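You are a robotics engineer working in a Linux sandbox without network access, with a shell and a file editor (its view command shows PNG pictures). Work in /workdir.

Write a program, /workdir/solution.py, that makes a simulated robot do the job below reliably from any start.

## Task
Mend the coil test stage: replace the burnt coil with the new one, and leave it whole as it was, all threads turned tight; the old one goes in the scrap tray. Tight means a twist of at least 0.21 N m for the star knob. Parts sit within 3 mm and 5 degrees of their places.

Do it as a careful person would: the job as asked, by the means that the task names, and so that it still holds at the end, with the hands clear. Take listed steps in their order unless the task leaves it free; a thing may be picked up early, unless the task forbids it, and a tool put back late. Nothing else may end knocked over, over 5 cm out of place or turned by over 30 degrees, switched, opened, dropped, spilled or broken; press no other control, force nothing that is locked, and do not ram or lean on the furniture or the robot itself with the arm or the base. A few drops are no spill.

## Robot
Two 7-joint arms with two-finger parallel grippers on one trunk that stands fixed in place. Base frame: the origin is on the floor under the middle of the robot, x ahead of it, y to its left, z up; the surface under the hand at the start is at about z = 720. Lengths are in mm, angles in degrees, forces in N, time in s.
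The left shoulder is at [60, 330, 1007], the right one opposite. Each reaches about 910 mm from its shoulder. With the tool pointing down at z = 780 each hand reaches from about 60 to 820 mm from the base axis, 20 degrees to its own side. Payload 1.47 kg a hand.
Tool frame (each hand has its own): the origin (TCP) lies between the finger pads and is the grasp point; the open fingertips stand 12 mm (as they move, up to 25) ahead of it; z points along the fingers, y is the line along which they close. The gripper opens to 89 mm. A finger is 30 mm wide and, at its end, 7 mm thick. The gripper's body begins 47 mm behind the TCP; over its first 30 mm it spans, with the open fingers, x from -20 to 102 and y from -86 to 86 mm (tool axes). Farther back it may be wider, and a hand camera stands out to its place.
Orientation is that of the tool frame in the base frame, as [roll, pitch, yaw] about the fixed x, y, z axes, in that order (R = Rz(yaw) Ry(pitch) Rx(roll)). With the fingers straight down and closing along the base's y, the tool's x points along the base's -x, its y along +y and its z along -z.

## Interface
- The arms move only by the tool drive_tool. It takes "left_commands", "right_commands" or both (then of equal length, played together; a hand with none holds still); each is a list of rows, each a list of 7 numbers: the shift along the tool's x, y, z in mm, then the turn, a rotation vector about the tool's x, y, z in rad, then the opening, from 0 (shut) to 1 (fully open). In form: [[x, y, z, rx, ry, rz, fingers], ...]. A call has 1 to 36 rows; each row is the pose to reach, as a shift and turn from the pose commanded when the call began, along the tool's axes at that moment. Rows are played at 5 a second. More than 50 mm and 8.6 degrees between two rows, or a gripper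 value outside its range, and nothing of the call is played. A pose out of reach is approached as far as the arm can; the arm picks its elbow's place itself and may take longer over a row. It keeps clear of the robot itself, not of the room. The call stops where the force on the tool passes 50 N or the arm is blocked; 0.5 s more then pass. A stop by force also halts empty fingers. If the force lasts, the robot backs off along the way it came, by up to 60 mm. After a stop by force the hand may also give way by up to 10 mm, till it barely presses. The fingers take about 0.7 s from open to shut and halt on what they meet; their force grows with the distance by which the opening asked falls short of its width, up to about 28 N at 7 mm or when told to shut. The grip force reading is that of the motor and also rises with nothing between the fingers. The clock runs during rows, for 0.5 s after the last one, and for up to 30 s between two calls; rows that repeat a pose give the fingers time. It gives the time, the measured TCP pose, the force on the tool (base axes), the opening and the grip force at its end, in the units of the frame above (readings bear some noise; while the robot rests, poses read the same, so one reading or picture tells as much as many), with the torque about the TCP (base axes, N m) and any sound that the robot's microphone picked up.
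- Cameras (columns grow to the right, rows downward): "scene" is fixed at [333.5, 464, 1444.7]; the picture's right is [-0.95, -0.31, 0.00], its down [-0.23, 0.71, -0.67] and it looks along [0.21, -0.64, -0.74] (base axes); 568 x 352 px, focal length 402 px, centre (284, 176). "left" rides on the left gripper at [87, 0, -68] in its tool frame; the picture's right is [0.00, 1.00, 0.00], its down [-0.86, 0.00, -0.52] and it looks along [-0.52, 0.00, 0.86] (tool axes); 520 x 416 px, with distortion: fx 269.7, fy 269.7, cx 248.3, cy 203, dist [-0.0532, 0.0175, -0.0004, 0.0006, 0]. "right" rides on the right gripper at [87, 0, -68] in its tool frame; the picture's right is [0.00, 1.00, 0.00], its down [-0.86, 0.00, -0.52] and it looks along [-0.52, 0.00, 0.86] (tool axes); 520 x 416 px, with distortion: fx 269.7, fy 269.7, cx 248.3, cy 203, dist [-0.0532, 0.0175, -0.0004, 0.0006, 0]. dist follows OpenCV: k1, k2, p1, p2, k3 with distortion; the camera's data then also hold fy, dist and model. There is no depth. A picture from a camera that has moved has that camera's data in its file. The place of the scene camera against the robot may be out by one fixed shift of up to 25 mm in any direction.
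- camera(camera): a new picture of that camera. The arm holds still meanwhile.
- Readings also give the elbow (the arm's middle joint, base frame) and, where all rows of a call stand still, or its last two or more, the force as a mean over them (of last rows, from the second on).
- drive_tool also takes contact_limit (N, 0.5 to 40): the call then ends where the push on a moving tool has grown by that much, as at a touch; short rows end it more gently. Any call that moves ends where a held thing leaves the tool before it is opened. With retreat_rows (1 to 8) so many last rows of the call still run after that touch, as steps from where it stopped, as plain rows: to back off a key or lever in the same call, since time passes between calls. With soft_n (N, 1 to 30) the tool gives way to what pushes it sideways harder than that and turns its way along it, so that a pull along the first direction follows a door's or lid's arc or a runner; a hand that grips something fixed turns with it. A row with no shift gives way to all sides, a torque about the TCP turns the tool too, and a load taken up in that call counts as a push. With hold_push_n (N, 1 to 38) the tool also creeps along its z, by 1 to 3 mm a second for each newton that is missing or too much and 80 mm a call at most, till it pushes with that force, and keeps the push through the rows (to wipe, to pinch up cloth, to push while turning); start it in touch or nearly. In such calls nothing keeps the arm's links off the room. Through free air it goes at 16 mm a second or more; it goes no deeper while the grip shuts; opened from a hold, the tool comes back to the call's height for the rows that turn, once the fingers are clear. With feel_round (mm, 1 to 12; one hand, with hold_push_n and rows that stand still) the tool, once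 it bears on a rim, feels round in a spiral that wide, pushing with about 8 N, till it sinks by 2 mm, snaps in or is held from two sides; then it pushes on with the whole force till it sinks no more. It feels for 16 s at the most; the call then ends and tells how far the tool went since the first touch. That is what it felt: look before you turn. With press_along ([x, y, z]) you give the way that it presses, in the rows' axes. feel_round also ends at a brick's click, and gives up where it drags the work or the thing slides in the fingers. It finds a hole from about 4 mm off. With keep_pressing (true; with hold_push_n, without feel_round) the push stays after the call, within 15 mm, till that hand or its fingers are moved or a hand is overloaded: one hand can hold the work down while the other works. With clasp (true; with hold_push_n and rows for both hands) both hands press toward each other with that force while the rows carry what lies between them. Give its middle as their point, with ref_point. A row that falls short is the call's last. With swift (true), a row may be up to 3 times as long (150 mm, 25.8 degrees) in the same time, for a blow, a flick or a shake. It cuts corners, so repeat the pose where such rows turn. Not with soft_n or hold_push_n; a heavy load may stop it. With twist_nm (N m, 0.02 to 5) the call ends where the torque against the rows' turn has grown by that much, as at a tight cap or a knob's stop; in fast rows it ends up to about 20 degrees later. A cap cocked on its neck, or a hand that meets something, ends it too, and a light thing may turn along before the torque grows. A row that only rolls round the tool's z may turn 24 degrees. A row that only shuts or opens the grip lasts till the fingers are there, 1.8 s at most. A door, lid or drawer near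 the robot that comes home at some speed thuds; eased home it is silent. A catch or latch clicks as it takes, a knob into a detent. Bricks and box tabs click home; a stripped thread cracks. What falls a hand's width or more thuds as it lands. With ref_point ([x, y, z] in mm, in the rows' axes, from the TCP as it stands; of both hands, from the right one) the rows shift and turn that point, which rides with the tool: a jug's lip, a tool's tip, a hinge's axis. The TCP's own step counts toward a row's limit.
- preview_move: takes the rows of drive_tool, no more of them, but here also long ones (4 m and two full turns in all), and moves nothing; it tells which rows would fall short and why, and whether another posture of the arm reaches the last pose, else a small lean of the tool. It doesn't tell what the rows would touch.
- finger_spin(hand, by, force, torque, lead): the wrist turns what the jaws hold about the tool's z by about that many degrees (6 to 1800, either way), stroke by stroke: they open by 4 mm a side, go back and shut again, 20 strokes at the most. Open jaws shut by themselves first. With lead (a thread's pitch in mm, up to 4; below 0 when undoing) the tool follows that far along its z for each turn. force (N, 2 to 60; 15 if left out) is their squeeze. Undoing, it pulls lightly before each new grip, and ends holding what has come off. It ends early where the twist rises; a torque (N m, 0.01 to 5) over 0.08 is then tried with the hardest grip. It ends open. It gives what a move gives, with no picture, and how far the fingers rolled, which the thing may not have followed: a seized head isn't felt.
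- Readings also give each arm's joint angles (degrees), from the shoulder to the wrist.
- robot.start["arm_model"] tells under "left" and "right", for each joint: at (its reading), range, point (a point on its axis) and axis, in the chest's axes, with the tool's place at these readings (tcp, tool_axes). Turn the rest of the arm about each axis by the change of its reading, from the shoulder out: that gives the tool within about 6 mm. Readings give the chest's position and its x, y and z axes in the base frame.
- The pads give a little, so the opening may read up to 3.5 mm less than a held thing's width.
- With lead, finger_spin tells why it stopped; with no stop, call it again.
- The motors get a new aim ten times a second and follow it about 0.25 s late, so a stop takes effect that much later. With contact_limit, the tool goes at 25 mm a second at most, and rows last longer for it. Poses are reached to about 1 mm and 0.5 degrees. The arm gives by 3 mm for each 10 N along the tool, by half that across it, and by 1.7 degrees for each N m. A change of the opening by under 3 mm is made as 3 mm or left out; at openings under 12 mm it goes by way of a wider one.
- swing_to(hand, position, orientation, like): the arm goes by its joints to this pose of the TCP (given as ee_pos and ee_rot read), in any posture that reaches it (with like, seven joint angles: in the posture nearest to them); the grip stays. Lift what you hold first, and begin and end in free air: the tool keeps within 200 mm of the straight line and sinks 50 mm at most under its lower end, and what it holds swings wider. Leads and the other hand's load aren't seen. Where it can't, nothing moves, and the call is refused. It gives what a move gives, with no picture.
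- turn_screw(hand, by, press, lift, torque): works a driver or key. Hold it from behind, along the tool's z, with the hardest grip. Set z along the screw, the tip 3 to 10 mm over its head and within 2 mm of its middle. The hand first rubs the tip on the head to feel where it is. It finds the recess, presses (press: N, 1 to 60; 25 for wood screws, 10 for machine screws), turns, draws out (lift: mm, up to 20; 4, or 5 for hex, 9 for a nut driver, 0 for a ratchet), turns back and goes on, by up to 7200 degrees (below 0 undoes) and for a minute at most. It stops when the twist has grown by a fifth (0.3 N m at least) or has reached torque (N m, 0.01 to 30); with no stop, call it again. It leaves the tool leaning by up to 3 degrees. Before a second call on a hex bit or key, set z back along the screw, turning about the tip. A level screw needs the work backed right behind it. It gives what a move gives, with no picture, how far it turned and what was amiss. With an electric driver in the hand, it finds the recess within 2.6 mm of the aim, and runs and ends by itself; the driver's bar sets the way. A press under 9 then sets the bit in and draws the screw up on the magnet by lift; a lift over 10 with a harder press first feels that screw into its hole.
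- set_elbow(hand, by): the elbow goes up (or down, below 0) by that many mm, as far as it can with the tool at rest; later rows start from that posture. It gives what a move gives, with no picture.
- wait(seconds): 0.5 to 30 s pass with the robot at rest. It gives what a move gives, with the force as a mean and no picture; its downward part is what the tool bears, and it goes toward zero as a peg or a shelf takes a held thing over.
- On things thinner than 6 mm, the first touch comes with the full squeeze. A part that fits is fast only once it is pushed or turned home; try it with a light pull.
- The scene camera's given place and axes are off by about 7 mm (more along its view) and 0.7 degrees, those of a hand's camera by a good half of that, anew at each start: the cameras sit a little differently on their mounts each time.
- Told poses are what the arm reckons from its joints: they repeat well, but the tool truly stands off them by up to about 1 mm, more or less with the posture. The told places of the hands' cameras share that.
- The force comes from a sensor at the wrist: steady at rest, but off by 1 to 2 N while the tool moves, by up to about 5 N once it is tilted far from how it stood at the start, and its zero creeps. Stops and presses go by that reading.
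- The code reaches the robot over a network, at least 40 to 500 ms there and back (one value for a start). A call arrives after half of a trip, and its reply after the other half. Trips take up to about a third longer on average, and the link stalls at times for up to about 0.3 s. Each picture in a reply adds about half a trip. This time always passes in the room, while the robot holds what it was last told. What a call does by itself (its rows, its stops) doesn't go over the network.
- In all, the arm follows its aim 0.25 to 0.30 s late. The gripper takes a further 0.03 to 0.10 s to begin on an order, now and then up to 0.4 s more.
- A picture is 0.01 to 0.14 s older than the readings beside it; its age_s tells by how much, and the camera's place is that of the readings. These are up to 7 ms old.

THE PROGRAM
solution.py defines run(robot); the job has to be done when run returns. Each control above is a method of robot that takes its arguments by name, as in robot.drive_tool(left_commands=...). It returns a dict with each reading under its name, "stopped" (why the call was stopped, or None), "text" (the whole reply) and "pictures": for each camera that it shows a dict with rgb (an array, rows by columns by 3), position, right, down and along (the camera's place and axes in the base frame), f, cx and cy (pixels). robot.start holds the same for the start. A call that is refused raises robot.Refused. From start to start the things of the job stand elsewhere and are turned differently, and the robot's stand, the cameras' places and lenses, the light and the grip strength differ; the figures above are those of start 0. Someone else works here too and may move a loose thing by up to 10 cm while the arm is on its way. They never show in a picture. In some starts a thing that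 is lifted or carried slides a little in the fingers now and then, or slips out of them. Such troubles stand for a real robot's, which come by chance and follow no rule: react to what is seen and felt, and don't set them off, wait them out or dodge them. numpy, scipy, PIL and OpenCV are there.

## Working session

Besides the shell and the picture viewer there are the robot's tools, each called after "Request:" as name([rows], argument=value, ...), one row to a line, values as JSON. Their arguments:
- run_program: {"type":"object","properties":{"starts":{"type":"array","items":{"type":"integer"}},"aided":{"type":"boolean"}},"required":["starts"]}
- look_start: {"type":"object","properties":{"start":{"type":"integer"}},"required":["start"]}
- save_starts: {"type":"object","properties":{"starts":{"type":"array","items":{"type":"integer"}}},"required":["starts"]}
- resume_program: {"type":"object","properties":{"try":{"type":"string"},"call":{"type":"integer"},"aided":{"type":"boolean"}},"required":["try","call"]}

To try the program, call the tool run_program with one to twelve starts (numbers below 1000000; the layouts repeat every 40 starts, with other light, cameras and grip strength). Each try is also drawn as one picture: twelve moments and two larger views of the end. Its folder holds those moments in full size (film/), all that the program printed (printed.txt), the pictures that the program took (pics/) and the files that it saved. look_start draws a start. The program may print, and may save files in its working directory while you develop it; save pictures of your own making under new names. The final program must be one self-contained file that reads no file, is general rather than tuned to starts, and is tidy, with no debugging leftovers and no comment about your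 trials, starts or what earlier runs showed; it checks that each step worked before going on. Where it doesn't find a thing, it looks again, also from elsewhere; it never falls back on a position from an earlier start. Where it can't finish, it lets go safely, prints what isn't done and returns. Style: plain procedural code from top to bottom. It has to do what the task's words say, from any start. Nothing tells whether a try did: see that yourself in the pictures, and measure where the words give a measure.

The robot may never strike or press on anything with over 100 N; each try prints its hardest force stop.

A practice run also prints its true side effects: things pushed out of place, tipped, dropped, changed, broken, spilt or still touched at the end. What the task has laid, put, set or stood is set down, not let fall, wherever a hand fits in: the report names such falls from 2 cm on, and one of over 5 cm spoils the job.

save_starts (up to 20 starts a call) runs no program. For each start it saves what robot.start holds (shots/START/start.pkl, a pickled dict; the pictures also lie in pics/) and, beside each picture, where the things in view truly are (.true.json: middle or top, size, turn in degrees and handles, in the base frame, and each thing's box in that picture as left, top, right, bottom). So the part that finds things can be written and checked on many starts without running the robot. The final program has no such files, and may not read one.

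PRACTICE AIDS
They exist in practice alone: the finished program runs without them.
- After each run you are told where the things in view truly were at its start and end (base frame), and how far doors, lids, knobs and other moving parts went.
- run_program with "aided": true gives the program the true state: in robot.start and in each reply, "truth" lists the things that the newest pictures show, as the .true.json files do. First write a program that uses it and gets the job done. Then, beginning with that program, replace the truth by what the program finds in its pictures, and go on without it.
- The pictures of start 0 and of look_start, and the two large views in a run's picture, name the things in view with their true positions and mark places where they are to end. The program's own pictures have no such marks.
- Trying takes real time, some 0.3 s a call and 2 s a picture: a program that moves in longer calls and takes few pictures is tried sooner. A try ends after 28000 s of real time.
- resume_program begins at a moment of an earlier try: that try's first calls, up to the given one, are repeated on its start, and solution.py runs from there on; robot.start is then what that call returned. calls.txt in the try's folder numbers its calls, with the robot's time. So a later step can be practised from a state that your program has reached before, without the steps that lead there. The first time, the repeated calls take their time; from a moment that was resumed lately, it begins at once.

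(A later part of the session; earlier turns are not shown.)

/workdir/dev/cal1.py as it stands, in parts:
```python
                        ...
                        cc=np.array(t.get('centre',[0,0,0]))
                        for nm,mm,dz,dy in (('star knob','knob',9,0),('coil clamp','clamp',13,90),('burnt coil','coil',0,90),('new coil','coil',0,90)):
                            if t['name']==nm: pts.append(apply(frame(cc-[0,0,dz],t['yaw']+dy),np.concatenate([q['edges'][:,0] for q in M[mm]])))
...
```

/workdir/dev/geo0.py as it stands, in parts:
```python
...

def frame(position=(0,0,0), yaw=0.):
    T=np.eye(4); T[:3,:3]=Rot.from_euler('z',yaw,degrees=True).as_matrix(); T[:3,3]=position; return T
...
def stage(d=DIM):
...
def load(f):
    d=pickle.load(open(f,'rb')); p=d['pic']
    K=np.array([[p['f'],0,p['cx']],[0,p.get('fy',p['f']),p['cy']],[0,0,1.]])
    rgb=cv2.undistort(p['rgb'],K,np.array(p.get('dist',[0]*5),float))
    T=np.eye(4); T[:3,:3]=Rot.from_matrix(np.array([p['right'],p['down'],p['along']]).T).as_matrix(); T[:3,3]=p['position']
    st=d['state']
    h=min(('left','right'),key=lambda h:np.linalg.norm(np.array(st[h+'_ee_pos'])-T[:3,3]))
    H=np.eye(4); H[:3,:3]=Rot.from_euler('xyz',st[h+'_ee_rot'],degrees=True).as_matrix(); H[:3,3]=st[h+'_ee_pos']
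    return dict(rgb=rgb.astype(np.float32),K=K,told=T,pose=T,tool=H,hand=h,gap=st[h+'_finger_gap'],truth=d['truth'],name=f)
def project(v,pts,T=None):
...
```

View /workdir/dev/a.png

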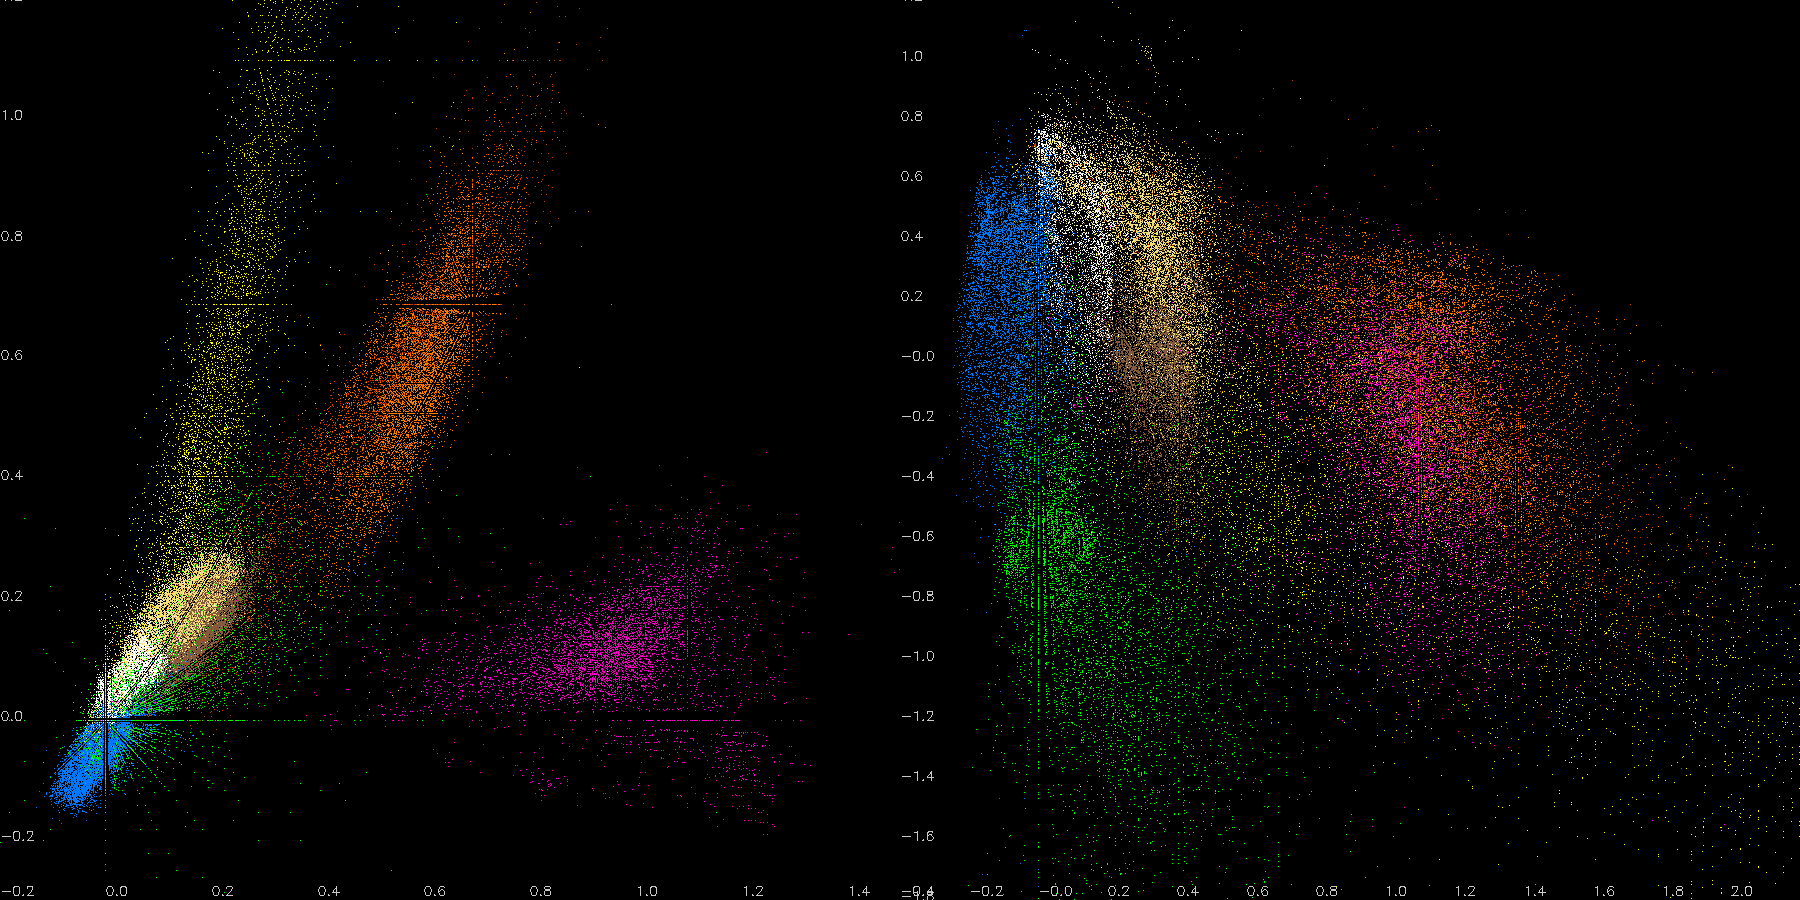

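```bash
mkdir -p /workdir/src; cd /workdir/src; cat > 1_head.py <<'EOF'
"""Mend the coil test stage.

The two star knobs are undone and parked, the clamp is lifted off, the burnt coil goes
into the scrap tray and the new one into the cradle; then clamp and knobs go back and
the knobs are turned tight. Things are found by fitting the outlines of simple solid
models to the hand cameras' pictures.

Lengths are in mm and angles in degrees. A pose is a 4 x 4 matrix in the base frame.
"""
import cv2
import numpy as np
from numpy.linalg import inv, norm
from scipy.spatial.transform import Rotation

TABLE = 720.0
UP = np.array([0.0, 0.0, 1.0])
SIDE = {'right': 1, 'left': -1}

# Each material as log(red / green), log(green / blue) and log brightness against the table.
TONES = {'table': (0.19, 0.16, 0.0), 'wood': (0.15, 0.18, 0.45), 'steel': (-0.02, -0.05, 0.25),
         'white': (0.06, 0.08, 0.4), 'orange': (0.59, 0.58, 0.0), 'copper': (0.55, 0.58, -0.2),
         'red': (0.97, 0.11, -0.2), 'brass': (0.22, 0.6, -0.1), 'dark': (0.05, 0.02, -0.8),
         'burnt': (0.15, 0.1, -1.2), 'hand': (0.03, 0.03, -0.7), 'shiny': (0.1, 0.1, 0.3)}
TONE_WEIGHTS = np.array([2.0, 2.0, 1.0], np.float32)

# How far a fit may move a thing: along and about x, y and z.
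RESTING = (30, 30, 0.01, 0.01, 0.01, 30)
GRIPPED = (4, 2, 6, 0.3, 6, 0.5)

arms = {}      # per hand: commanded yaw and opening, and the camera's mount correction
things = {}    # per name: solids, pose and how it is gripped
link = {}      # the robot and its last readings


# ---------------------------------------------------------------- poses

def shifted(position, yaw=0.0):
    """The upright pose at a position."""
    return twist([*position, 0, 0, yaw])


def twist(step):
    """The pose given by a shift and a rotation vector."""
    pose = np.eye(4)
    pose[:3, 3] = step[:3]
    pose[:3, :3] = Rotation.from_rotvec(np.radians(step[3:])).as_matrix()
    return pose


def apply(pose, points):
    return np.asarray(points, float) @ pose[:3, :3].T + pose[:3, 3]


def heading(pose):
    """The turn about the vertical, read from the pose's y axis."""
    return np.degrees(np.arctan2(-pose[0, 1], pose[1, 1]))


def nearest_turn(angle, to, period=360.0):
    return to + (angle - to + period / 2) % period - period / 2


# ---------------------------------------------------------------- solid models

def prism(material, corners, low, high, along='z', spacing=3.0):
    """A convex solid: its face planes, and points on its edges with their two faces."""
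    corners = np.asarray(corners, float)
    count = len(corners)
    sides = np.roll(corners, -1, 0) - corners
    outward = np.c_[sides[:, 1], -sides[:, 0], np.zeros(count)] / norm(sides, axis=1)[:, None]
    normals = np.r_[outward, [-UP, UP]]
    low, high = sorted((low, high))
    edges = []
    for i, corner in enumerate(corners):
        for start, run, other in (([*corner, low], [*sides[i], 0], count),
                                  ([*corner, high], [*sides[i], 0], count + 1),
                                  ([*corner, low], [0, 0, high - low], (i - 1) % count)):
            run = np.array(run, float)
            pieces = max(round(norm(run) / spacing), int(norm(run) > 1))
            edges += [[start + run * (k + 0.5) / pieces, run / norm(run), normals[i], normals[other]]
                      for k in range(pieces)]
    order = [0, 1, 2] if along == 'z' else [0, 2, 1]
    return {'material': material, 'normals': normals[:, order], 'edges': np.array(edges)[:, :, order],
            'offsets': np.r_[(outward[:, :2] * corners).sum(1), -low, high]}


def box(material, xs, ys, zs, spacing=3.0):
    (x0, x1), (y0, y1) = sorted(xs), sorted(ys)
    return prism(material, [(x0, y0), (x1, y0), (x1, y1), (x0, y1)], *zs, spacing=spacing)


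def polygon(radius, count, x=0.0, y=0.0):
    """A regular polygon whose sides lie at the radius."""
    angles = (np.arange(count) + 0.5) * 2 * np.pi / count
    return np.c_[np.cos(angles), np.sin(angles)] * radius / np.cos(np.pi / count) + [x, y]


def placed(solids, pose):
    moved = []
    for solid in solids:
        normals, edges = solid['normals'] @ pose[:3, :3].T, solid['edges'] @ pose[:3, :3].T
        edges[:, 0] += pose[:3, 3]
        moved.append({'material': solid['material'], 'normals': normals, 'edges': edges,
                      'offsets': solid['offsets'] + normals @ pose[:3, 3]})
    return moved


def stage_solids():
    """Board, cradle, rails, end stops, posts and studs; the rails run along y."""
    rail = [(-18, 12), (18, 12), (18, 36.5), (11.4, 41), (-11.4, 41), (-18, 36.5)]
    solids = [box('wood', (-77.9, 77.9), (-139.8, 139.8), (0, 11.8), 6),
              box('dark', (-33, 33), (-22.5, 22.5), (12, 16))]
    for side in (-1, 1):
        solids += [box('dark', (side * 29, side * 33), (-22.5, 22.5), (12, 30)),
                   prism('steel', rail, side * 22.6, side * 130.2, 'y', 5),
                   box('orange', (-17.8, 17.8), (side * 130.2, side * 135.8), (12, 48.8)),
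                   prism('shiny', polygon(8, 8, side * 53), 12, 66, spacing=8),
                   prism('shiny', polygon(4, 8, side * 53), 66, 82, spacing=8)]
    return solids


def knob_solids():
    """Brass ring, hub and five-lobed star, about the knob's middle."""
    lobes = np.radians(np.arange(5) * 72)
    return ([prism('brass', polygon(5.9, 20), 9, 9.2), prism('dark', polygon(8.2, 12), -9, 0),
             prism('dark', polygon(12, 10), 0, 9)]
            + [prism('dark', polygon(5.3, 10, 10.1 * np.cos(a), 10.1 * np.sin(a)), 0, 9) for a in lobes])


def clamp_solids():
    """Bar along x, cross bar and grip block, about the clamp's middle."""
    return [box('orange', (-64.8, 64.8), (-10, 10), (-13, -5)),
            box('orange', (-4.8, 4.8), (-22.8, 22.8), (-13, -5)),
            box('orange', (-12.8, 12.8), (-6.8, 6.8), (-5, 13))]


def coil_solids(flange, winding):
    """Winding and two eight-sided flanges; the axis runs along y."""
    return ([prism(winding, polygon(19.1, 24), -18, 18, 'y')]
            + [prism(flange, polygon(24.6, 8), side * 18, side * 22, 'y') for side in (-1, 1)])


def tray_solids():
    solids = [box('red', (-54, 54), (-54, 54), (0, 4), 6)]
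    for side in (-1, 1):
        solids += [box('red', (side * 53, side * 56.5), (-55, 55), (2, 30), 6),
                   box('red', (-55, 55), (side * 53, side * 56.5), (2, 30), 6)]
    return solids


def fingertip(gap):
    """How far the fingertips stand ahead of the TCP; the fingers swing on 55 mm links."""
    return np.sqrt(55 ** 2 - (gap / 2 - 9) ** 2) - 30


def hand_solids(gap):
    """Fingers, their links and the gripper's body, in the tool frame."""
    tip = fingertip(gap)
    solids = [box('hand', (-20, 20), (-86, 86), (-77, -47), 10)]
    for side in (-1, 1):
        for width, thickness, back, front in ((15.5, 8, 60, 0), (15.5, 13, 60, 15), (20, 42, 80, 38)):
            solids.append(box('hand', (-width, width), (side * gap / 2, side * (gap / 2 + thickness)),
                              (tip - back, tip - front), 8))
    return solids


EOF
cat > 2_vision.py <<'EOF'
# ---------------------------------------------------------------- fitting models to pictures

def make_view(picture, mount, tool, gap):
    """A picture without distortion, with its camera's pose and the hand that shows in it."""
    lens = np.array([[picture['f'], 0, picture['cx']],
                     [0, picture.get('fy', picture['f']), picture['cy']], [0, 0, 1.0]])
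    distortion = np.array(picture.get('dist', np.zeros(5)), float)
    rgb = cv2.undistort(np.ascontiguousarray(picture['rgb']), lens, distortion).astype(np.float32)
    red, green, blue = np.log(rgb + 8).transpose(2, 0, 1)
    told = shifted(picture['position'])
    axes = np.array([picture['right'], picture['down'], picture['along']]).T
    told[:3, :3] = Rotation.from_matrix(axes).as_matrix()
    return {'rgb': rgb, 'lens': lens, 'told': told, 'camera': told @ mount,
            'tone': np.dstack([red - green, green - blue, np.log(rgb.mean(2) + 8)]),
            'hand': placed(hand_solids(gap)[1:], tool)}


def project(view, points):
    seen = apply(inv(view['camera']), points) @ view['lens'].T
    return seen[..., :2] / np.maximum(seen[..., 2:], 1)


def in_picture(view, pixels):
    height, width = view['rgb'].shape[:2]
    return ((pixels > 4) & (pixels < [width - 5, height - 5])).all(-1)


def on_level(view, pixel, height):
    """Where the ray through a pixel meets a level plane."""
    eye, ray = view['camera'][:3, 3], view['camera'][:3, :3] @ inv(view['lens']) @ [*pixel, 1]
    return eye + ray * (height - eye[2]) / min(ray[2], -1e-3)


def sample(image, pixels):
    """The image's values at a table of pixel positions."""
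    pixels = pixels.astype(np.float32)
    return cv2.remap(image, pixels[..., 0], pixels[..., 1], cv2.INTER_LINEAR,
                     borderMode=cv2.BORDER_REPLICATE)


def first_hit(solids, eye, rays):
    """For each ray the number of the solid that it meets first, or -1."""
    depth, hit = np.full(len(rays), np.inf), np.full(len(rays), -1)
    for number, solid in enumerate(solids):
        rate = solid['normals'] @ rays.T + 1e-12
        crossing = (solid['offsets'] - solid['normals'] @ eye)[:, None] / rate
        enter = np.where(rate < 0, crossing, -np.inf).max(0)
        leave = np.where(rate > 0, crossing, np.inf).min(0)
        nearer = (0 < enter) & (enter < leave) & (enter < depth)
        depth[nearer], hit[nearer] = enter[nearer], number
    return hit


def outline(view, solids, others):
    """The visible outline of solids: points, pixels, outward normals and the change of tone."""
    eye = view['camera'][:3, 3]
    everything = solids + others + view['hand']
    materials = np.array([solid['material'] for solid in everything] + ['table'])
    tones = np.array([TONES[material] for material in materials]) * TONE_WEIGHTS
    edges = np.concatenate([solid['edges'] for solid in solids])
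    owner = np.repeat(np.arange(len(solids)), [len(solid['edges']) for solid in solids])
    facing = np.einsum('nk,nfk->nf', edges[:, 0] - eye, edges[:, 2:])
    rim = (facing.prod(1) < 0) & (materials[owner] != 'shiny')
    edges, owner = edges[rim], owner[rim]
    points, rays = edges[:, 0], edges[:, 0] - eye
    outward = np.cross(edges[:, 1], rays)
    outward *= (np.sign((outward * edges[:, 2:].sum(1)).sum(1)) / norm(outward, axis=1))[:, None]
    margin = outward * 2 * norm(rays, axis=1)[:, None] / view['lens'][0, 0]
    probes = np.r_[rays - 0.05 * margin, rays - margin, rays + margin]
    on, inside, outside = first_hit(everything, eye, probes).reshape(3, -1)
    pixels = project(view, points)
    normals = (project(view, points + 0.1 * edges[:, 1]) - pixels)[:, ::-1] * [1, -1]
    sense = np.sign((normals * (project(view, points + outward) - pixels)).sum(1))
    normals *= (sense / (norm(normals, axis=1) + 1e-9))[:, None]
    change = tones[owner] - tones[outside]
    covered = (materials[on] == 'hand') | (materials[outside] == 'hand') | ~in_picture(view, pixels)
    keep = ((on == owner) & (materials[inside] == materials[owner]) & ~covered
            & (norm(change, axis=1) > 0.4) & (materials[outside] != 'shiny'))
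    return {'points': points[keep], 'pixels': pixels[keep], 'normals': normals[keep],
            'change': change[keep], 'shown': 1 - covered.mean()}


def agreement(view, line, shifts):
    """From 0 to 1: how well the tone changes across the shifted outline as it should."""
    pixels, across = line['pixels'][:, None] + shifts, 1.3 * line['normals'][:, None]
    seen = (sample(view['tone'], pixels - across) - sample(view['tone'], pixels + across)) * TONE_WEIGHTS
    size = norm(line['change'], axis=1)[:, None]
    along = np.einsum('nsk,nk->ns', seen, line['change']) / size
    return np.clip(along / (0.4 * size), 0, 1) * np.clip(along / (0.6 * norm(seen, axis=2) + 1e-6), 0, 1)


def best_shift(view, line, reach):
    """The shift in the picture that suits an outline best, and how well it does."""
    steps = np.arange(-reach, reach + 0.1, 1.5)
    shifts = np.stack(np.meshgrid(steps, steps), -1).reshape(-1, 2)
    scores = agreement(view, line, shifts[None]).mean(0)
    return shifts[scores.argmax()], scores.max()


def edge_offsets(view, line, reach):
    """For each outline point, how far out its edge lies in the picture and how sure that is."""
    steps = np.arange(-reach - 1, reach + 1.1, 0.5)
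    shifts = steps[None, :, None] * line['normals'][:, None]
    colours = sample(view['rgb'], line['pixels'][:, None] + shifts)
    steps, suits = steps[2:-2], agreement(view, line, shifts[:, 2:-2])
    strength = norm(colours[:, 4:] - colours[:, :-4], axis=2) * suits
    peak = (strength * np.exp(-0.5 * (steps / reach) ** 2)).argmax(1).clip(1, len(steps) - 2)
    rows = np.arange(len(peak))
    before, top, after = (strength[rows, peak + k] for k in (-1, 0, 1))
    fine = 0.25 * (before - after) / np.minimum(before - 2 * top + after, -1e-6)
    return steps[peak] + fine.clip(-0.5, 0.5), suits[rows, peak] * (top > 0.9 * np.maximum(before, after))


def outline_rates(view, line, frame):
    """How far each outline point moves outward for unit steps along and about a frame's axes."""
    moves = [frame @ twist(0.01 * unit) @ inv(frame) for unit in np.eye(6)]
    return np.array([((project(view, apply(move, line['points'])) - line['pixels'])
                      * line['normals']).sum(1) / 0.01 for move in moves]).T


def robust_step(rates, offsets, trust, slack, so_far, spread):
    """Least squares that discounts stray edges and holds the total step within its slack."""
    prior, step = 4 / np.square(slack), np.zeros(len(slack))
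    for widen in (4, 2, 1, 1, 1):
        weights = trust / (1 + ((offsets - rates @ step) / (widen * spread)) ** 2)
        step = np.linalg.solve(rates.T * weights @ rates + np.diag(prior),
                               rates.T * weights @ offsets - prior * so_far)
    return step


def fit(view, solids, pose, others, slack=RESTING, axes=np.eye(4), search=12):
    """Move a model till its outline lies on the picture's edges: the pose and a score up to 1."""
    so_far = np.zeros(6)
    for reach in (search, 5, 3, 3, 2, 2, None):
        line = outline(view, placed(solids, pose), others)
        if len(line['points']) < 20 or line['shown'] < 0.3:
            return pose, 0.0
        if reach is None:
            across = np.array([-0.6, 0, 0.6])[None, :, None] * line['normals'][:, None]
            return pose, agreement(view, line, across).max(1).mean()
        if reach == search and not so_far.any():
            offsets, trust = line['normals'] @ best_shift(view, line, search)[0], 1.0
        else:
            offsets, trust = edge_offsets(view, line, reach)
        frame = axes.copy()
        frame[:3, 3] = pose[:3, 3]
        step = robust_step(outline_rates(view, line, frame), offsets, trust, slack, so_far, reach / 4)
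        pose, so_far = frame @ twist(step) @ inv(frame) @ pose, so_far + step


def blobs(view, material):
    """Middles and areas of the patches that have about a material's colour."""
    red, yellow, light = cv2.GaussianBlur(view['tone'], (0, 0), 0.8).transpose(2, 0, 1)
    if material == 'red':
        mask = (red > 0.55) & (yellow < 0.6 * red)
    elif material == 'orange':
        mask = (red > 0.33) & (yellow > 0.3) & (yellow > 0.55 * red)
    else:
        gloom = light + red + yellow
        mask = gloom < np.median(gloom) - 0.6
    mask = cv2.morphologyEx(mask.astype(np.uint8), cv2.MORPH_CLOSE, np.ones((7, 7)))
    _, _, stats, middles = cv2.connectedComponentsWithStats(mask)
    return zip(middles[1:], stats[1:, cv2.CC_STAT_AREA])


def detect(view, thing, others, near, within, level=TABLE):
    """The best pose of a thing that rests on a level within some distance of a point, and its score."""
    guesses = []
    for middle, area in blobs(view, thing['colour']):
        spot = on_level(view, middle, level + thing['patch_height'])
        size = np.sqrt(area) * (apply(inv(view['camera']), spot)[2] / view['lens'][0, 0])
        if norm(spot[:2] - near[:2]) > within or not 0.4 < size / thing['patch_size'] < 2:
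            continue
        for yaw in np.linspace(-0.5, 0.5, thing['guesses'], endpoint=False) * thing['period']:
            pose = shifted([*spot[:2], level + thing['height']], yaw)
            line = outline(view, placed(thing['solids'], pose), [])
            if len(line['points']) >= 20 and line['shown'] > 0.5:
                guesses.append((best_shift(view, line, 12)[1], pose))
    guesses.sort(key=lambda guess: -guess[0])
    fits = [fit(view, thing['solids'], pose, others) for _, pose in guesses[:6]]
    return max(fits, key=lambda found: found[1], default=(None, 0.0))


def calibrate(views, solids, others, pose):
    """Fit a camera's mount and the stage's pose together to views from several sides."""
    slack, so_far = np.array([4, 4, 4, 0.4, 0.4, 0.4, *RESTING]), np.zeros(12)
    start = pose
    for reach in (None, 5, 3, 3, 2, 2):
        rates, offsets, trust = [], [], []
        for view in views:
            line = outline(view, placed(solids, pose), placed(others, pose))
            if reach is None:
                found = line['normals'] @ best_shift(view, line, 24)[0], np.ones(len(line['points']))
            else:
                found = edge_offsets(view, line, reach)
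            rates.append(np.c_[-outline_rates(view, line, view['camera']), outline_rates(view, line, pose)])
            offsets.append(found[0])
            trust.append(found[1])
        so_far += robust_step(np.concatenate(rates), np.concatenate(offsets), np.concatenate(trust),
                              slack, so_far, (reach or 12) / 4)
        pose = start @ twist(so_far[6:])
        for view in views:
            view['camera'] = view['told'] @ twist(so_far[:6])
    good = (np.abs(np.concatenate(offsets)) < 1.2) * np.concatenate(trust)
    return twist(so_far[:6]), pose, good.mean()


def describe_things():
    """What each thing looks like, where on the stage it belongs and how it is gripped."""
    coil = {'period': 180, 'guesses': 12, 'height': 25, 'patch_height': 25, 'seat': (0, 0, 41),
            'width': 44, 'opening': 64, 'grip': 13, 'depth': 8}
    knob = {'solids': knob_solids(), 'colour': 'dark', 'period': 72, 'guesses': 4, 'height': 9,
            'patch_height': 12, 'patch_size': 28, 'width': 30, 'opening': 46, 'grip': 4.5, 'depth': 8}
    things.update({
        'stage': {'solids': stage_solids(), 'colour': 'orange', 'period': 180, 'guesses': 30,
                  'height': 0, 'patch_height': 76, 'patch_size': 50},
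        'tray': {'solids': tray_solids(), 'colour': 'red', 'period': 90, 'guesses': 9,
                 'height': 0, 'patch_height': 15, 'patch_size': 115},
        'new coil': dict(coil, solids=coil_solids('white', 'copper'), colour='orange', patch_size=32),
        'burnt coil': dict(coil, solids=coil_solids('burnt', 'burnt'), colour='dark', patch_size=52),
        'clamp': {'solids': clamp_solids(), 'colour': 'orange', 'period': 180, 'guesses': 24,
                  'height': 13, 'patch_height': 10, 'patch_size': 55, 'seat': (0, 0, 79),
                  'width': 14, 'opening': 34, 'grip': 5, 'depth': 7},
        'near knob': dict(knob, seat=(-53, 0, 83)),
        'far knob': dict(knob, seat=(53, 0, 83))})


EOF
cat > ../dev/off.py <<'EOF'
import sys,os,pickle,time,glob
exec(open('/workdir/src/1_head.py').read()+open('/workdir/src/2_vision.py').read())
describe_things()
def load(f,mount=np.eye(4)):
    d=pickle.load(open(f,'rb')); p=d['pic']; st=d['state']
    h=min(('left','right'),key=lambda h:norm(np.array(st[h+'_ee_pos'])-p['position']))
    H=shifted(st[h+'_ee_pos']); H[:3,:3]=Rotation.from_euler('xyz',st[h+'_ee_rot'],degrees=True).as_matrix()
    v=make_view(p,mount,H,st[h+'_finger_gap']); v.update(truth=d['truth'],name=f,tool=H,side=h); return v
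def tru(v,name):
    out=[]
    for t in v['truth'] or []:
        if t['name']==name: out.append(shifted(t['centre'],t['yaw']+(0 if name=='star knob' else 90)))
    return out
def on_stage(names=('burnt coil','clamp','near knob','far knob')):
    return [s for n in names for s in placed(things[n]['solids'],shifted(things[n]['seat']))]
def draw(v,lines,sc=1.8):
    im=cv2.resize(v['rgb'].astype(np.uint8)[:,:,::-1],None,fx=sc,fy=sc,interpolation=cv2.INTER_CUBIC)
    for c in lines:
        if not len(c['pixels']): continue
        a=agreement(v,c,np.array([-0.6,0,0.6])[None,:,None]*c['normals'][:,None]).max(1)
        for u,k in zip(c['pixels'],a): cv2.circle(im,tuple(int(round(x*16)) for x in (u+.5)*sc-.5),20,(0,255,0) if k>.5 else (255,0,255),-1,cv2.LINE_AA,4)
    cv2.putText(im,v.get('name','')[-36:],(5,14),0,0.45,(0,255,255),1)
    return im
def mont(ims,nc,out):
    ims=list(ims)
    while len(ims)%nc: ims.append(ims[0]*0)
    cv2.imwrite(out,np.vstack([np.hstack(ims[i:i+nc]) for i in range(0,len(ims),nc)]))
def err(T,G,per=180): return (T[:3,3]-G[:3,3]).round(1),round(float(nearest_turn(heading(T)-heading(G),0,per)),1)
EOF
cat > ../dev/t1.py <<'EOF'
from off import *
for s in (41,42,43,44,45,46,47,50,71,73):
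    R=f'../runs/011_start{s}/'
    G=tru(load(R+'cal_right1.pkl'),'coil clamp')[0]; G[2,3]=720
    for h in ('left','right'):
        v=load(R+f'survey_{h}.pkl'); out=[s,h]
        for n,tn in (('stage',None),('tray','scrap tray'),('new coil','new coil')):
            t=time.time(); T,sc=detect(v,things[n],[],np.array([550,0]),600)
            g=[G] if tn is None else tru(v,tn)
            out+=[n,'%.2f'%sc,(err(T,g[0],things[n]['period']) if g else T[:2,3].round()) if T is not None else ('MISS' if g else '-'),'%.1fs'%(time.time()-t)]
        print(*out,flush=True)
EOF
cd ../dev; export OMP_NUM_THREADS=1 OPENBLAS_NUM_THREADS=1; python3 t1.py
```

```text
41 left stage 0.89 (array([-2.7,  0.3,  0. ]), 0.2) 0.3s tray 0.92 (array([ -5.,   2., -15.]), 1.8) 0.1s new coil 0.52 (array([202.9, 160.3,   0. ]), -61.3) 0.2s
41 right stage 0.91 (array([-3.2,  2.1, -0. ]), 0.4) 0.6s tray 0.00 MISS 0.0s new coil 0.96 (array([ 0.2,  1.2, -0. ]), 0.8) 0.2s
42 left stage 0.89 (array([-7.2,  1.8, -0. ]), 0.1) 1.0s tray 0.93 (array([ -7.6,   0.5, -15. ]), 0.7) 0.1s new coil 0.94 (array([-5.9,  1.9,  0. ]), -0.8) 0.2s
42 right stage 0.80 (array([0.4, 1.4, 0. ]), -0.0) 0.8s tray 0.00 MISS 0.0s new coil 0.89 (array([ 0.6,  0.2, -0. ]), 0.9) 0.2s
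43 left stage 0.85 (array([-3.6,  6.3, -0. ]), 0.6) 0.3s tray 0.88 (array([ -3. ,   3.9, -15. ]), -0.3) 0.1s new coil 0.49 (array([182.1, 170.2,  -0. ]), -64.7) 0.1s
43 right stage 0.89 (array([-6.1, -1.4,  0. ]), 0.0) 0.8s tray 0.00 MISS 0.0s new coil 0.95 (array([-6.8, -2. ,  0. ]), 0.2) 0.2s
44 left stage 0.89 (array([ 2.7,  1.6, -0. ]), 0.2) 0.4s tray 0.85 (array([  2.1,   0.3, -15. ]), -0.3) 0.1s new coil 0.52 (array([145.4, 211. ,  -0. ]), -42.1) 0.2s
44 right stage 0.84 (array([ 2.5, -2.5, -0. ]), -1.1) 0.9s tray 0.00 MISS 0.0s new coil 0.86 (array([ 0.8, -1.4,  0. ]), -0.3) 0.2s
45 left stage 0.19 (array([-171.6,  -96. ,   -0. ]), -89.8) 0.4s tray 0.98 (array([ -0.8,   1.2, -15. ]), -0.9) 0.1s new coil 0.80 (array([ 1.1, -0.3, -0. ]), 0.2) 0.2s
45 right stage 0.79 (array([ 6.1, -4.8,  0. ]), -0.2) 0.9s tray 0.00 MISS 0.0s new coil 0.76 (array([ 5.2, -4. , -0. ]), -0.6) 0.2s
46 left stage 0.85 (array([ 3.7, -8.4,  0. ]), -1.5) 0.5s tray 0.89 (array([  4. ,  -5.8, -15. ]), -1.2) 0.1s new coil 0.49 (array([478.5, 123.1,  -0. ]), 44.0) 0.1s
46 right stage 0.93 (array([ 0.9,  0.5, -0. ]), 0.1) 0.6s tray 0.00 MISS 0.0s new coil 0.98 (array([ 1.2, -0.3, -0. ]), -0.5) 0.2s
47 left stage 0.76 (array([-3.2,  0.8, -0. ]), -0.0) 0.3s tray 0.93 (array([ -5.4,  -1.1, -15. ]), 0.8) 0.1s new coil 0.53 (array([122.2, 177. ,  -0. ]), -23.1) 0.2s
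47 right stage 0.89 (array([ 3.4, -6.3, -0. ]), -0.2) 0.7s tray 0.28 (array([ 32.8, -39.9, -15. ]), 37.4) 0.1s new coil 0.97 (array([ 3.1, -4.8, -0. ]), -1.5) 0.2s
50 left stage 0.31 (array([-15.2, 167.1,  -0. ]), 6.5) 0.6s tray 0.86 (array([ -1. ,  -0.4, -15. ]), 0.5) 0.1s new coil 0.47 (array([161. , 177.1,   0. ]), -55.5) 0.1s
50 right stage 0.84 (array([-1.9,  4.4,  0. ]), 0.3) 0.6s tray 0.27 (array([ 13. , -48.2, -15. ]), 16.0) 0.1s new coil 0.91 (array([-1.4,  3.3, -0. ]), -0.2) 0.2s
71 left stage 0.83 (array([-3.4,  0.4, -0. ]), -0.2) 0.6s tray 0.84 (array([ -5. ,  -0.7, -15. ]), -0.8) 0.1s new coil 0.64 (array([-105.7,  305.5,    0. ]), 70.8) 0.2s
71 right stage 0.75 (array([ 0.1, -3.1, -0. ]), 0.1) 0.8s tray 0.00 MISS 0.0s new coil 0.88 (array([-0.4, -4.4,  0. ]), -1.3) 0.2s
73 left stage 0.87 (array([ 2.5, -2.2, -0. ]), 1.9) 0.4s tray 0.85 (array([ -2.9,  -5.7, -15. ]), -0.7) 0.1s new coil 0.48 (array([ 37.1, 184.5,  -0. ]), 12.2) 0.2s
73 right stage 0.69 (array([-7.2, -2.6, -0. ]), 0.6) 0.7s tray 0.00 MISS 0.0s new coil 0.89 (array([-6.5, -0.7, -0. ]), 1.1) 0.2s
```

```bash
cd /workdir/dev; cat > t2.py <<'EOF'
from off import *
rng=np.random.default_rng(0)
M={}
loose=on_stage(); rings=[s for s in loose if s['material']=='brass']; rest=[s for s in loose if s['material']!='brass']
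ims=[]
for s in (41,42,43,44,45,46,47,50,71,73):
    R=f'../runs/011_start{s}/'
    for h in ('left','right'):
        V=[load(R+f'cal_{h}{i}.pkl') for i in range(4)]
        G=tru(V[1],'coil clamp')[0]; G[2,3]=720
        t=time.time()
        m,T,q=calibrate(V,things['stage']['solids']+rings,rest,G@shifted([*rng.normal(0,4,2),0],rng.normal(0,1)))
        M[s,h]=m
        out=[s,h,'%.2f'%q,m[:3,3].round(1),np.degrees(Rotation.from_matrix(m[:3,:3]).as_rotvec()).round(2),err(T,G),'%.1fs'%(time.time()-t)]
        for v in V:
            P,sc=fit(v,things['stage']['solids'],T,placed(loose,T)); out+=['|',*(P[:2,3]-G[:2,3]).round(1),'%.2f'%sc]
        print(*out,flush=True)
        if h=='right':
            out=[]
            for n in ('coil0','coil1'):
                v=load(R+n+'.pkl',m); g=tru(v,'new coil')[0]
                P,sc=fit(v,things['new coil']['solids'],g@shifted([*rng.normal(0,2,2),0],rng.normal(0,3)),[]); out+=[n,*err(P,g),'%.2f'%sc]
            print('    ',*out); out=[]
            for n in 'h0 h01 h02 h03 h04 h11 h12 h13 h14'.split():
                if not os.path.exists(R+n+'.pkl'): continue
                v=load(R+n+'.pkl',m); g=tru(v,'new coil')
                if not g: continue
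                g=g[0]
                if n=='h0': rel=inv(v['tool'])@g
                P,sc=fit(v,things['new coil']['solids'],v['tool']@rel,placed(things['stage']['solids']+loose,T),GRIPPED,v['tool'])
                out+=[n,(v['tool'][:3,:3].T@(P[:3,3]-g[:3,3])).round(1),'%.1f'%np.degrees(np.arcsin(P[2,0])),'%.2f'%sc,'|']
                if n in('h03',): ims.append(draw(v,[outline(v,placed(things['new coil']['solids'],P),placed(things['stage']['solids']+loose,T))],1.2))
            print('    ',*out)
pickle.dump(M,open('mounts.pkl','wb')); mont(ims,3,'a.png')
EOF
export OMP_NUM_THREADS=1 OPENBLAS_NUM_THREADS=1; python3 t2.py
```

```text
41 left 0.88 [-1.1  1.3  2.6] [-0.19 -0.05  0.1 ] (array([0.1, 0.5, 0. ]), 0.1) 0.2s | 0.1 0.6 0.87 | 0.2 0.4 0.93 | 0.1 0.5 0.94 | -0.0 0.5 0.93
41 right 0.86 [-2.1  0.7 -2.1] [-0.06 -0.17  0.4 ] (array([-0.5, -0.5, -0. ]), -0.0) 0.2s | -0.5 -0.7 0.88 | -0.4 -0.5 0.91 | -0.5 -0.3 0.93 | -0.7 -0.6 0.89
     coil0 [-0.6 -0.7 -0. ] 0.1 0.96 coil1 [-0.4 -0.4  0. ] 0.1 0.91
     h0 [ 0.8  0.4 -1.6] 0.3 0.74 | h01 [ 0.3  0.  -0.8] 0.4 0.71 | h02 [ 0.7 -0.2 -1.4] -0.0 0.73 | h03 [ 0.8  1.5 -2.3] -1.1 0.71 | h04 [ 0.7 -0.1 -1.7] 0.8 0.72 | h11 [ 0.6  0.3 -1.2] 0.4 0.74 | h12 [ 0.  -0.2 -1.6] 0.5 0.75 | h13 [ 1.   0.5 -2.3] -1.8 0.71 | h14 [ 0.3  0.1 -1.2] 0.4 0.74 |
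42 left 0.92 [-1.5  3.6  3.6] [-0.34 -0.17 -0.09] (array([ 0.1,  0.4, -0. ]), 0.2) 0.2s | 0.1 0.8 0.93 | 0.3 0.3 0.96 | 0.3 0.3 0.97 | -0.1 0.3 0.95
42 right 0.92 [ 0.8  0.7 -3.9] [ 0.19 -0.51  0.09] (array([-0.5, -0.8, -0. ]), -0.1) 0.2s | -0.5 -0.9 0.96 | -0.2 -0.7 0.95 | -0.4 -0.8 0.93 | -0.7 -0.7 0.95
     coil0 [-0.4 -0.6  0. ] 0.0 0.96 coil1 [ 0.  -0.5  0. ] 0.1 0.96
     h0 [-0.5 -0.3 -0.2] -0.1 0.92 | h01 [-0.4 -0.6 -0.1] -0.5 0.92 | h02 [-1.3 -0.2  0.1] -0.5 0.94 | h03 [ 0.7  1.  -1.7] 1.1 0.74 | h04 [-1.1 -0.4  0.2] -0.6 0.94 | h11 [-0.3 -0.6  0.1] 0.1 0.94 | h12 [-0.7 -0.7  0.6] -0.2 0.95 | h13 [ 0.7  1.1 -2.2] 1.6 0.72 | h14 [-0.8 -0.2  0.5] -0.7 0.95 |
43 left 0.90 [-3.1 -1.  -5.4] [-0.47  0.05 -0.07] (array([-0.5,  0.6,  0. ]), 0.2) 0.2s | -0.6 0.5 0.91 | -0.5 0.8 0.93 | -0.7 0.6 0.96 | -0.4 0.5 0.90
43 right 0.89 [1.  1.8 7.5] [-0.25  0.52 -0.14] (array([-0.2,  0.6,  0. ]), 0.2) 0.2s | -0.3 0.6 0.91 | -0.2 0.7 0.92 | -0.1 0.5 0.96 | -0.2 0.7 0.91
     coil0 [-0.3  1.2 -0. ] 0.3 0.99 coil1 [-0.5  0.6  0. ] -0.1 0.92
    
44 left 0.91 [ 0.1 -2.5 -5.7] [-0.1  -0.02 -0.17] (array([ 0. , -0.4,  0. ]), 0.1) 0.2s | 0.1 -0.3 0.91 | 0.2 -0.3 0.96 | -0.1 -0.4 0.96 | -0.0 -0.3 0.94
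44 right 0.89 [ 1.1 -1.1 -0.8] [-0.27  0.06  0.05] (array([ 1.5, -1. , -0. ]), -0.3) 0.2s | 1.5 -1.1 0.90 | 1.8 -0.9 0.95 | 1.6 -1.0 0.95 | 1.3 -0.8 0.94
     coil0 [ 0.5 -1.3 -0. ] -0.5 0.99 coil1 [ 0.9 -0.8  0. ] -0.4 0.95
     h0 [ 0.7 -0.2  0.4] 0.2 0.87 | h01 [ 0.8 -0.1  0.6] 0.7 0.86 | h02 [ 0.6 -0.1  1.1] 0.8 0.79 | h03 [ 1.9  0.8 -0.4] -0.9 0.76 | h04 [ 1.4 -0.3  0.2] 0.2 0.83 | h11 [ 1.4 -0.3  0.6] 0.4 0.85 | h12 [ 1. -0.  1.] 0.3 0.77 | h13 [ 1.5  1.4 -0.1] -1.0 0.76 | h14 [ 0.9 -0.9  1.2] 0.5 0.79 |
45 left 0.93 [-2.8  0.3  1.1] [ 0.01  0.11 -0.03] (array([ 0.1, -0.6,  0. ]), 0.1) 0.2s | 0.1 -0.5 0.91 | 0.7 -0.6 0.96 | 0.0 -0.6 0.97 | 0.1 -0.7 0.95
45 right 0.91 [ 3.  -4.3 -2.4] [-0.09  0.01 -0.12] (array([-0.1, -0.6, -0. ]), -0.2) 0.2s | -0.1 -0.8 0.93 | 0.0 -0.5 0.95 | -0.1 -0.6 0.93 | -0.2 -0.7 0.93
     coil0 [-0.5 -0.4 -0. ] 0.0 0.94 coil1 [-0.8 -0.1  0. ] 0.1 0.92
     h0 [ 0.   0.5 -1.8] -0.7 0.74 | h01 [-0.   0.9 -1. ] 0.2 0.72 | h02 [ 1.   0.3 -1.9] -0.8 0.77 | h03 [ 0.1  0.9 -1.9] -0.7 0.72 | h04 [ 1.   0.4 -1.9] -0.7 0.76 | h11 [ 1.5  0.5 -1.3] -0.8 0.71 | h12 [ 0.1  1.  -0.6] -0.2 0.75 | h13 [ 0.3  1.2 -1.2] 0.1 0.70 | h14 [ 0.3  0.2 -0.1] 0.6 0.74 |
46 left 0.91 [ 1.9 -1.6  6.8] [ 0.26  0.34 -0.16] (array([-0.6, -0.6,  0. ]), -0.1) 0.2s | -0.6 -0.7 0.90 | -0.5 -0.5 0.95 | -0.7 -0.7 0.97 | -0.5 -0.6 0.96
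46 right 0.90 [-0.8 -0.7 -0.2] [0.14 0.12 0.08] (array([-0.4,  0.2,  0. ]), 0.0) 0.2s | -0.4 0.2 0.91 | -0.2 0.1 0.95 | -0.5 0.2 0.97 | -0.3 0.2 0.94
     coil0 [-0.2 -0.2 -0. ] -0.1 1.00 coil1 [0.  0.4 0. ] -0.1 0.95
     h0 [-0.4 -0.7  0.2] 0.1 0.94 | h01 [ 0.3 -0.3  0.2] -0.2 0.92 | h02 [-0.3 -0.3  1.2] -0.1 0.91 | h03 [-0.  -0.1 -0.9] -0.1 0.74 | h04 [-0.5 -0.8  0.3] 0.7 0.91 | h11 [-0.3 -0.5  0.8] 1.0 0.93 | h12 [-0.5 -0.7  0.7] 0.5 0.92 | h13 [-0.3 -0.2 -0.1] -0.2 0.74 | h14 [-0.2 -0.2  0.3] 0.3 0.92 |
47 left 0.93 [-0.2  1.1 -3.1] [-0.08 -0.03 -0.31] (array([-0.3, -0.2, -0. ]), 0.0) 0.2s | -0.3 0.1 0.90 | -0.1 -0.2 0.96 | -0.3 -0.2 0.97 | -0.5 -0.1 0.96
47 right 0.92 [ 2.2 -0.3 -2.7] [ 0.23  0.44 -0.24] (array([ 0.9,  0.2, -0. ]), 0.1) 0.2s | 0.9 -0.0 0.94 | 1.1 0.4 0.95 | 0.9 0.1 0.97 | 0.8 0.3 0.92
     coil0 [0.7 0.6 0. ] -0.1 0.95 coil1 [0.8 0.2 0. ] 0.2 0.94
     h0 [0.8 0.4 0.6] 0.7 0.87 | h01 [ -7.9   2.4 -28.3] -0.3 0.48 | h02 [ -7.7   2.7 -31.1] -1.8 0.35 | h03 [  61.9 -156.6  -90.1] -0.2 0.18 | h04 [ -2.9   8.1 -83.3] 0.4 0.10 |
50 left 0.82 [ 0.9 -4.3 -4.4] [-0.51 -0.03 -0.2 ] (array([-0.3,  1.4,  0. ]), 0.0) 0.2s | -0.3 1.4 0.93 | -0.3 1.6 0.96 | -0.9 2.4 0.92 | -0.2 1.3 0.89
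50 right 0.87 [-2.7  1.1  3.9] [-0.21  0.03  0.23] (array([ 0.5,  0.7, -0. ]), 0.0) 0.2s | 0.5 0.4 0.89 | 0.6 0.8 0.91 | 0.6 0.8 0.93 | 0.3 0.9 0.89
     coil0 [ 0.4  0.6 -0. ] -0.4 0.95 coil1 [ 0.6  0.3 -0. ] -0.3 0.90
     h0 [ 0.7 -1.1 -1.2] 1.6 0.72 | h01 [ 1.3 -0.9 -0.7] 0.0 0.68 | h02 [ 1.7 -0.8 -1.5] 0.5 0.72 | h03 [ 1.1 -0.1 -1.6] 1.4 0.71 | h04 [ 1.5 -0.5 -0.9] 0.2 0.72 | h11 [ 1.2 -0.7 -1. ] -0.1 0.71 | h12 [ 0.7 -0.1 -0.2] -0.3 0.73 | h13 [ 0.9 -0.7 -0.8] 0.4 0.72 | h14 [ 1.3 -0.4 -0.7] 0.1 0.73 |
71 left 0.91 [-0.4  1.1 -4.8] [-0.03 -0.04 -0.48] (array([-0.3, -0.3,  0. ]), -0.0) 0.2s | -0.3 -0.2 0.87 | 0.0 -0.3 0.97 | -0.4 -0.5 0.96 | -0.4 -0.4 0.95
71 right 0.92 [ 0.7 -2.7  1.9] [-0.43  0.26  0.02] (array([ 1.3, -1. , -0. ]), 0.0) 0.2s | 1.3 -1.2 0.93 | 1.4 -0.9 0.95 | 1.5 -1.0 0.95 | 1.2 -1.1 0.93
     coil0 [ 0.5 -1.8  0. ] -0.1 0.92 coil1 [ 0.7 -1.9  0. ] 0.0 0.92
     h0 [ 0.4  1.9 -1.2] 1.2 0.85 | h01 [ 0.3  1.8 -0.2] -0.3 0.84 | h02 [ 0.5  1.5 -0.3] -0.4 0.91 | h03 [ 2.   2.2 -1.3] 1.4 0.91 | h04 [-0.6  2.   0.1] -0.3 0.92 | h11 [0.1 2.2 0.2] 0.2 0.84 | h12 [-0.4  2.5  0.7] -0.6 0.90 | h13 [ 2.3  1.8 -1.4] 1.8 0.92 | h14 [0.2 1.9 0.5] -0.1 0.91 |
73 left 0.88 [ 1.5  0.4 -1. ] [-0.14  0.27  0.16] (array([-0.1,  0.5,  0. ]), 0.3) 0.2s | -0.1 0.5 0.92 | 0.3 0.9 0.91 | -0.2 0.6 0.96 | -0.0 0.1 0.94
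73 right 0.91 [ 0.7  0.5 -6.5] [-0.27  0.24  0.36] (array([-0.9,  1.2,  0. ]), -0.0) 0.2s | -0.8 1.2 0.95 | -0.8 1.2 0.95 | -0.9 1.3 0.97 | -0.8 1.0 0.96
     coil0 [-1.   1.2  0. ] -0.2 0.98 coil1 [-0.8  1.3  0. ] -0.2 0.89
     h0 [-0.9  0.1 -0. ] 0.9 0.93 | h01 [-1.3  0.6 -0.2] -0.3 0.84 | h02 [-0.3  0.4 -0.3] -0.4 0.78 | h03 [ 0.7 -0.9 -0.9] 1.4 0.88 | h04 [-0.3  0.4 -0.2] -0.8 0.80 | h11 [-1.   0.7 -0.6] -0.4 0.82 | h12 [-0.7  0.8 -0.1] -0.4 0.80 | h13 [ 0.  -0.6 -1. ] 0.2 0.84 | h14 [-1.   0.4 -0.4] -0.7 0.79 |
```

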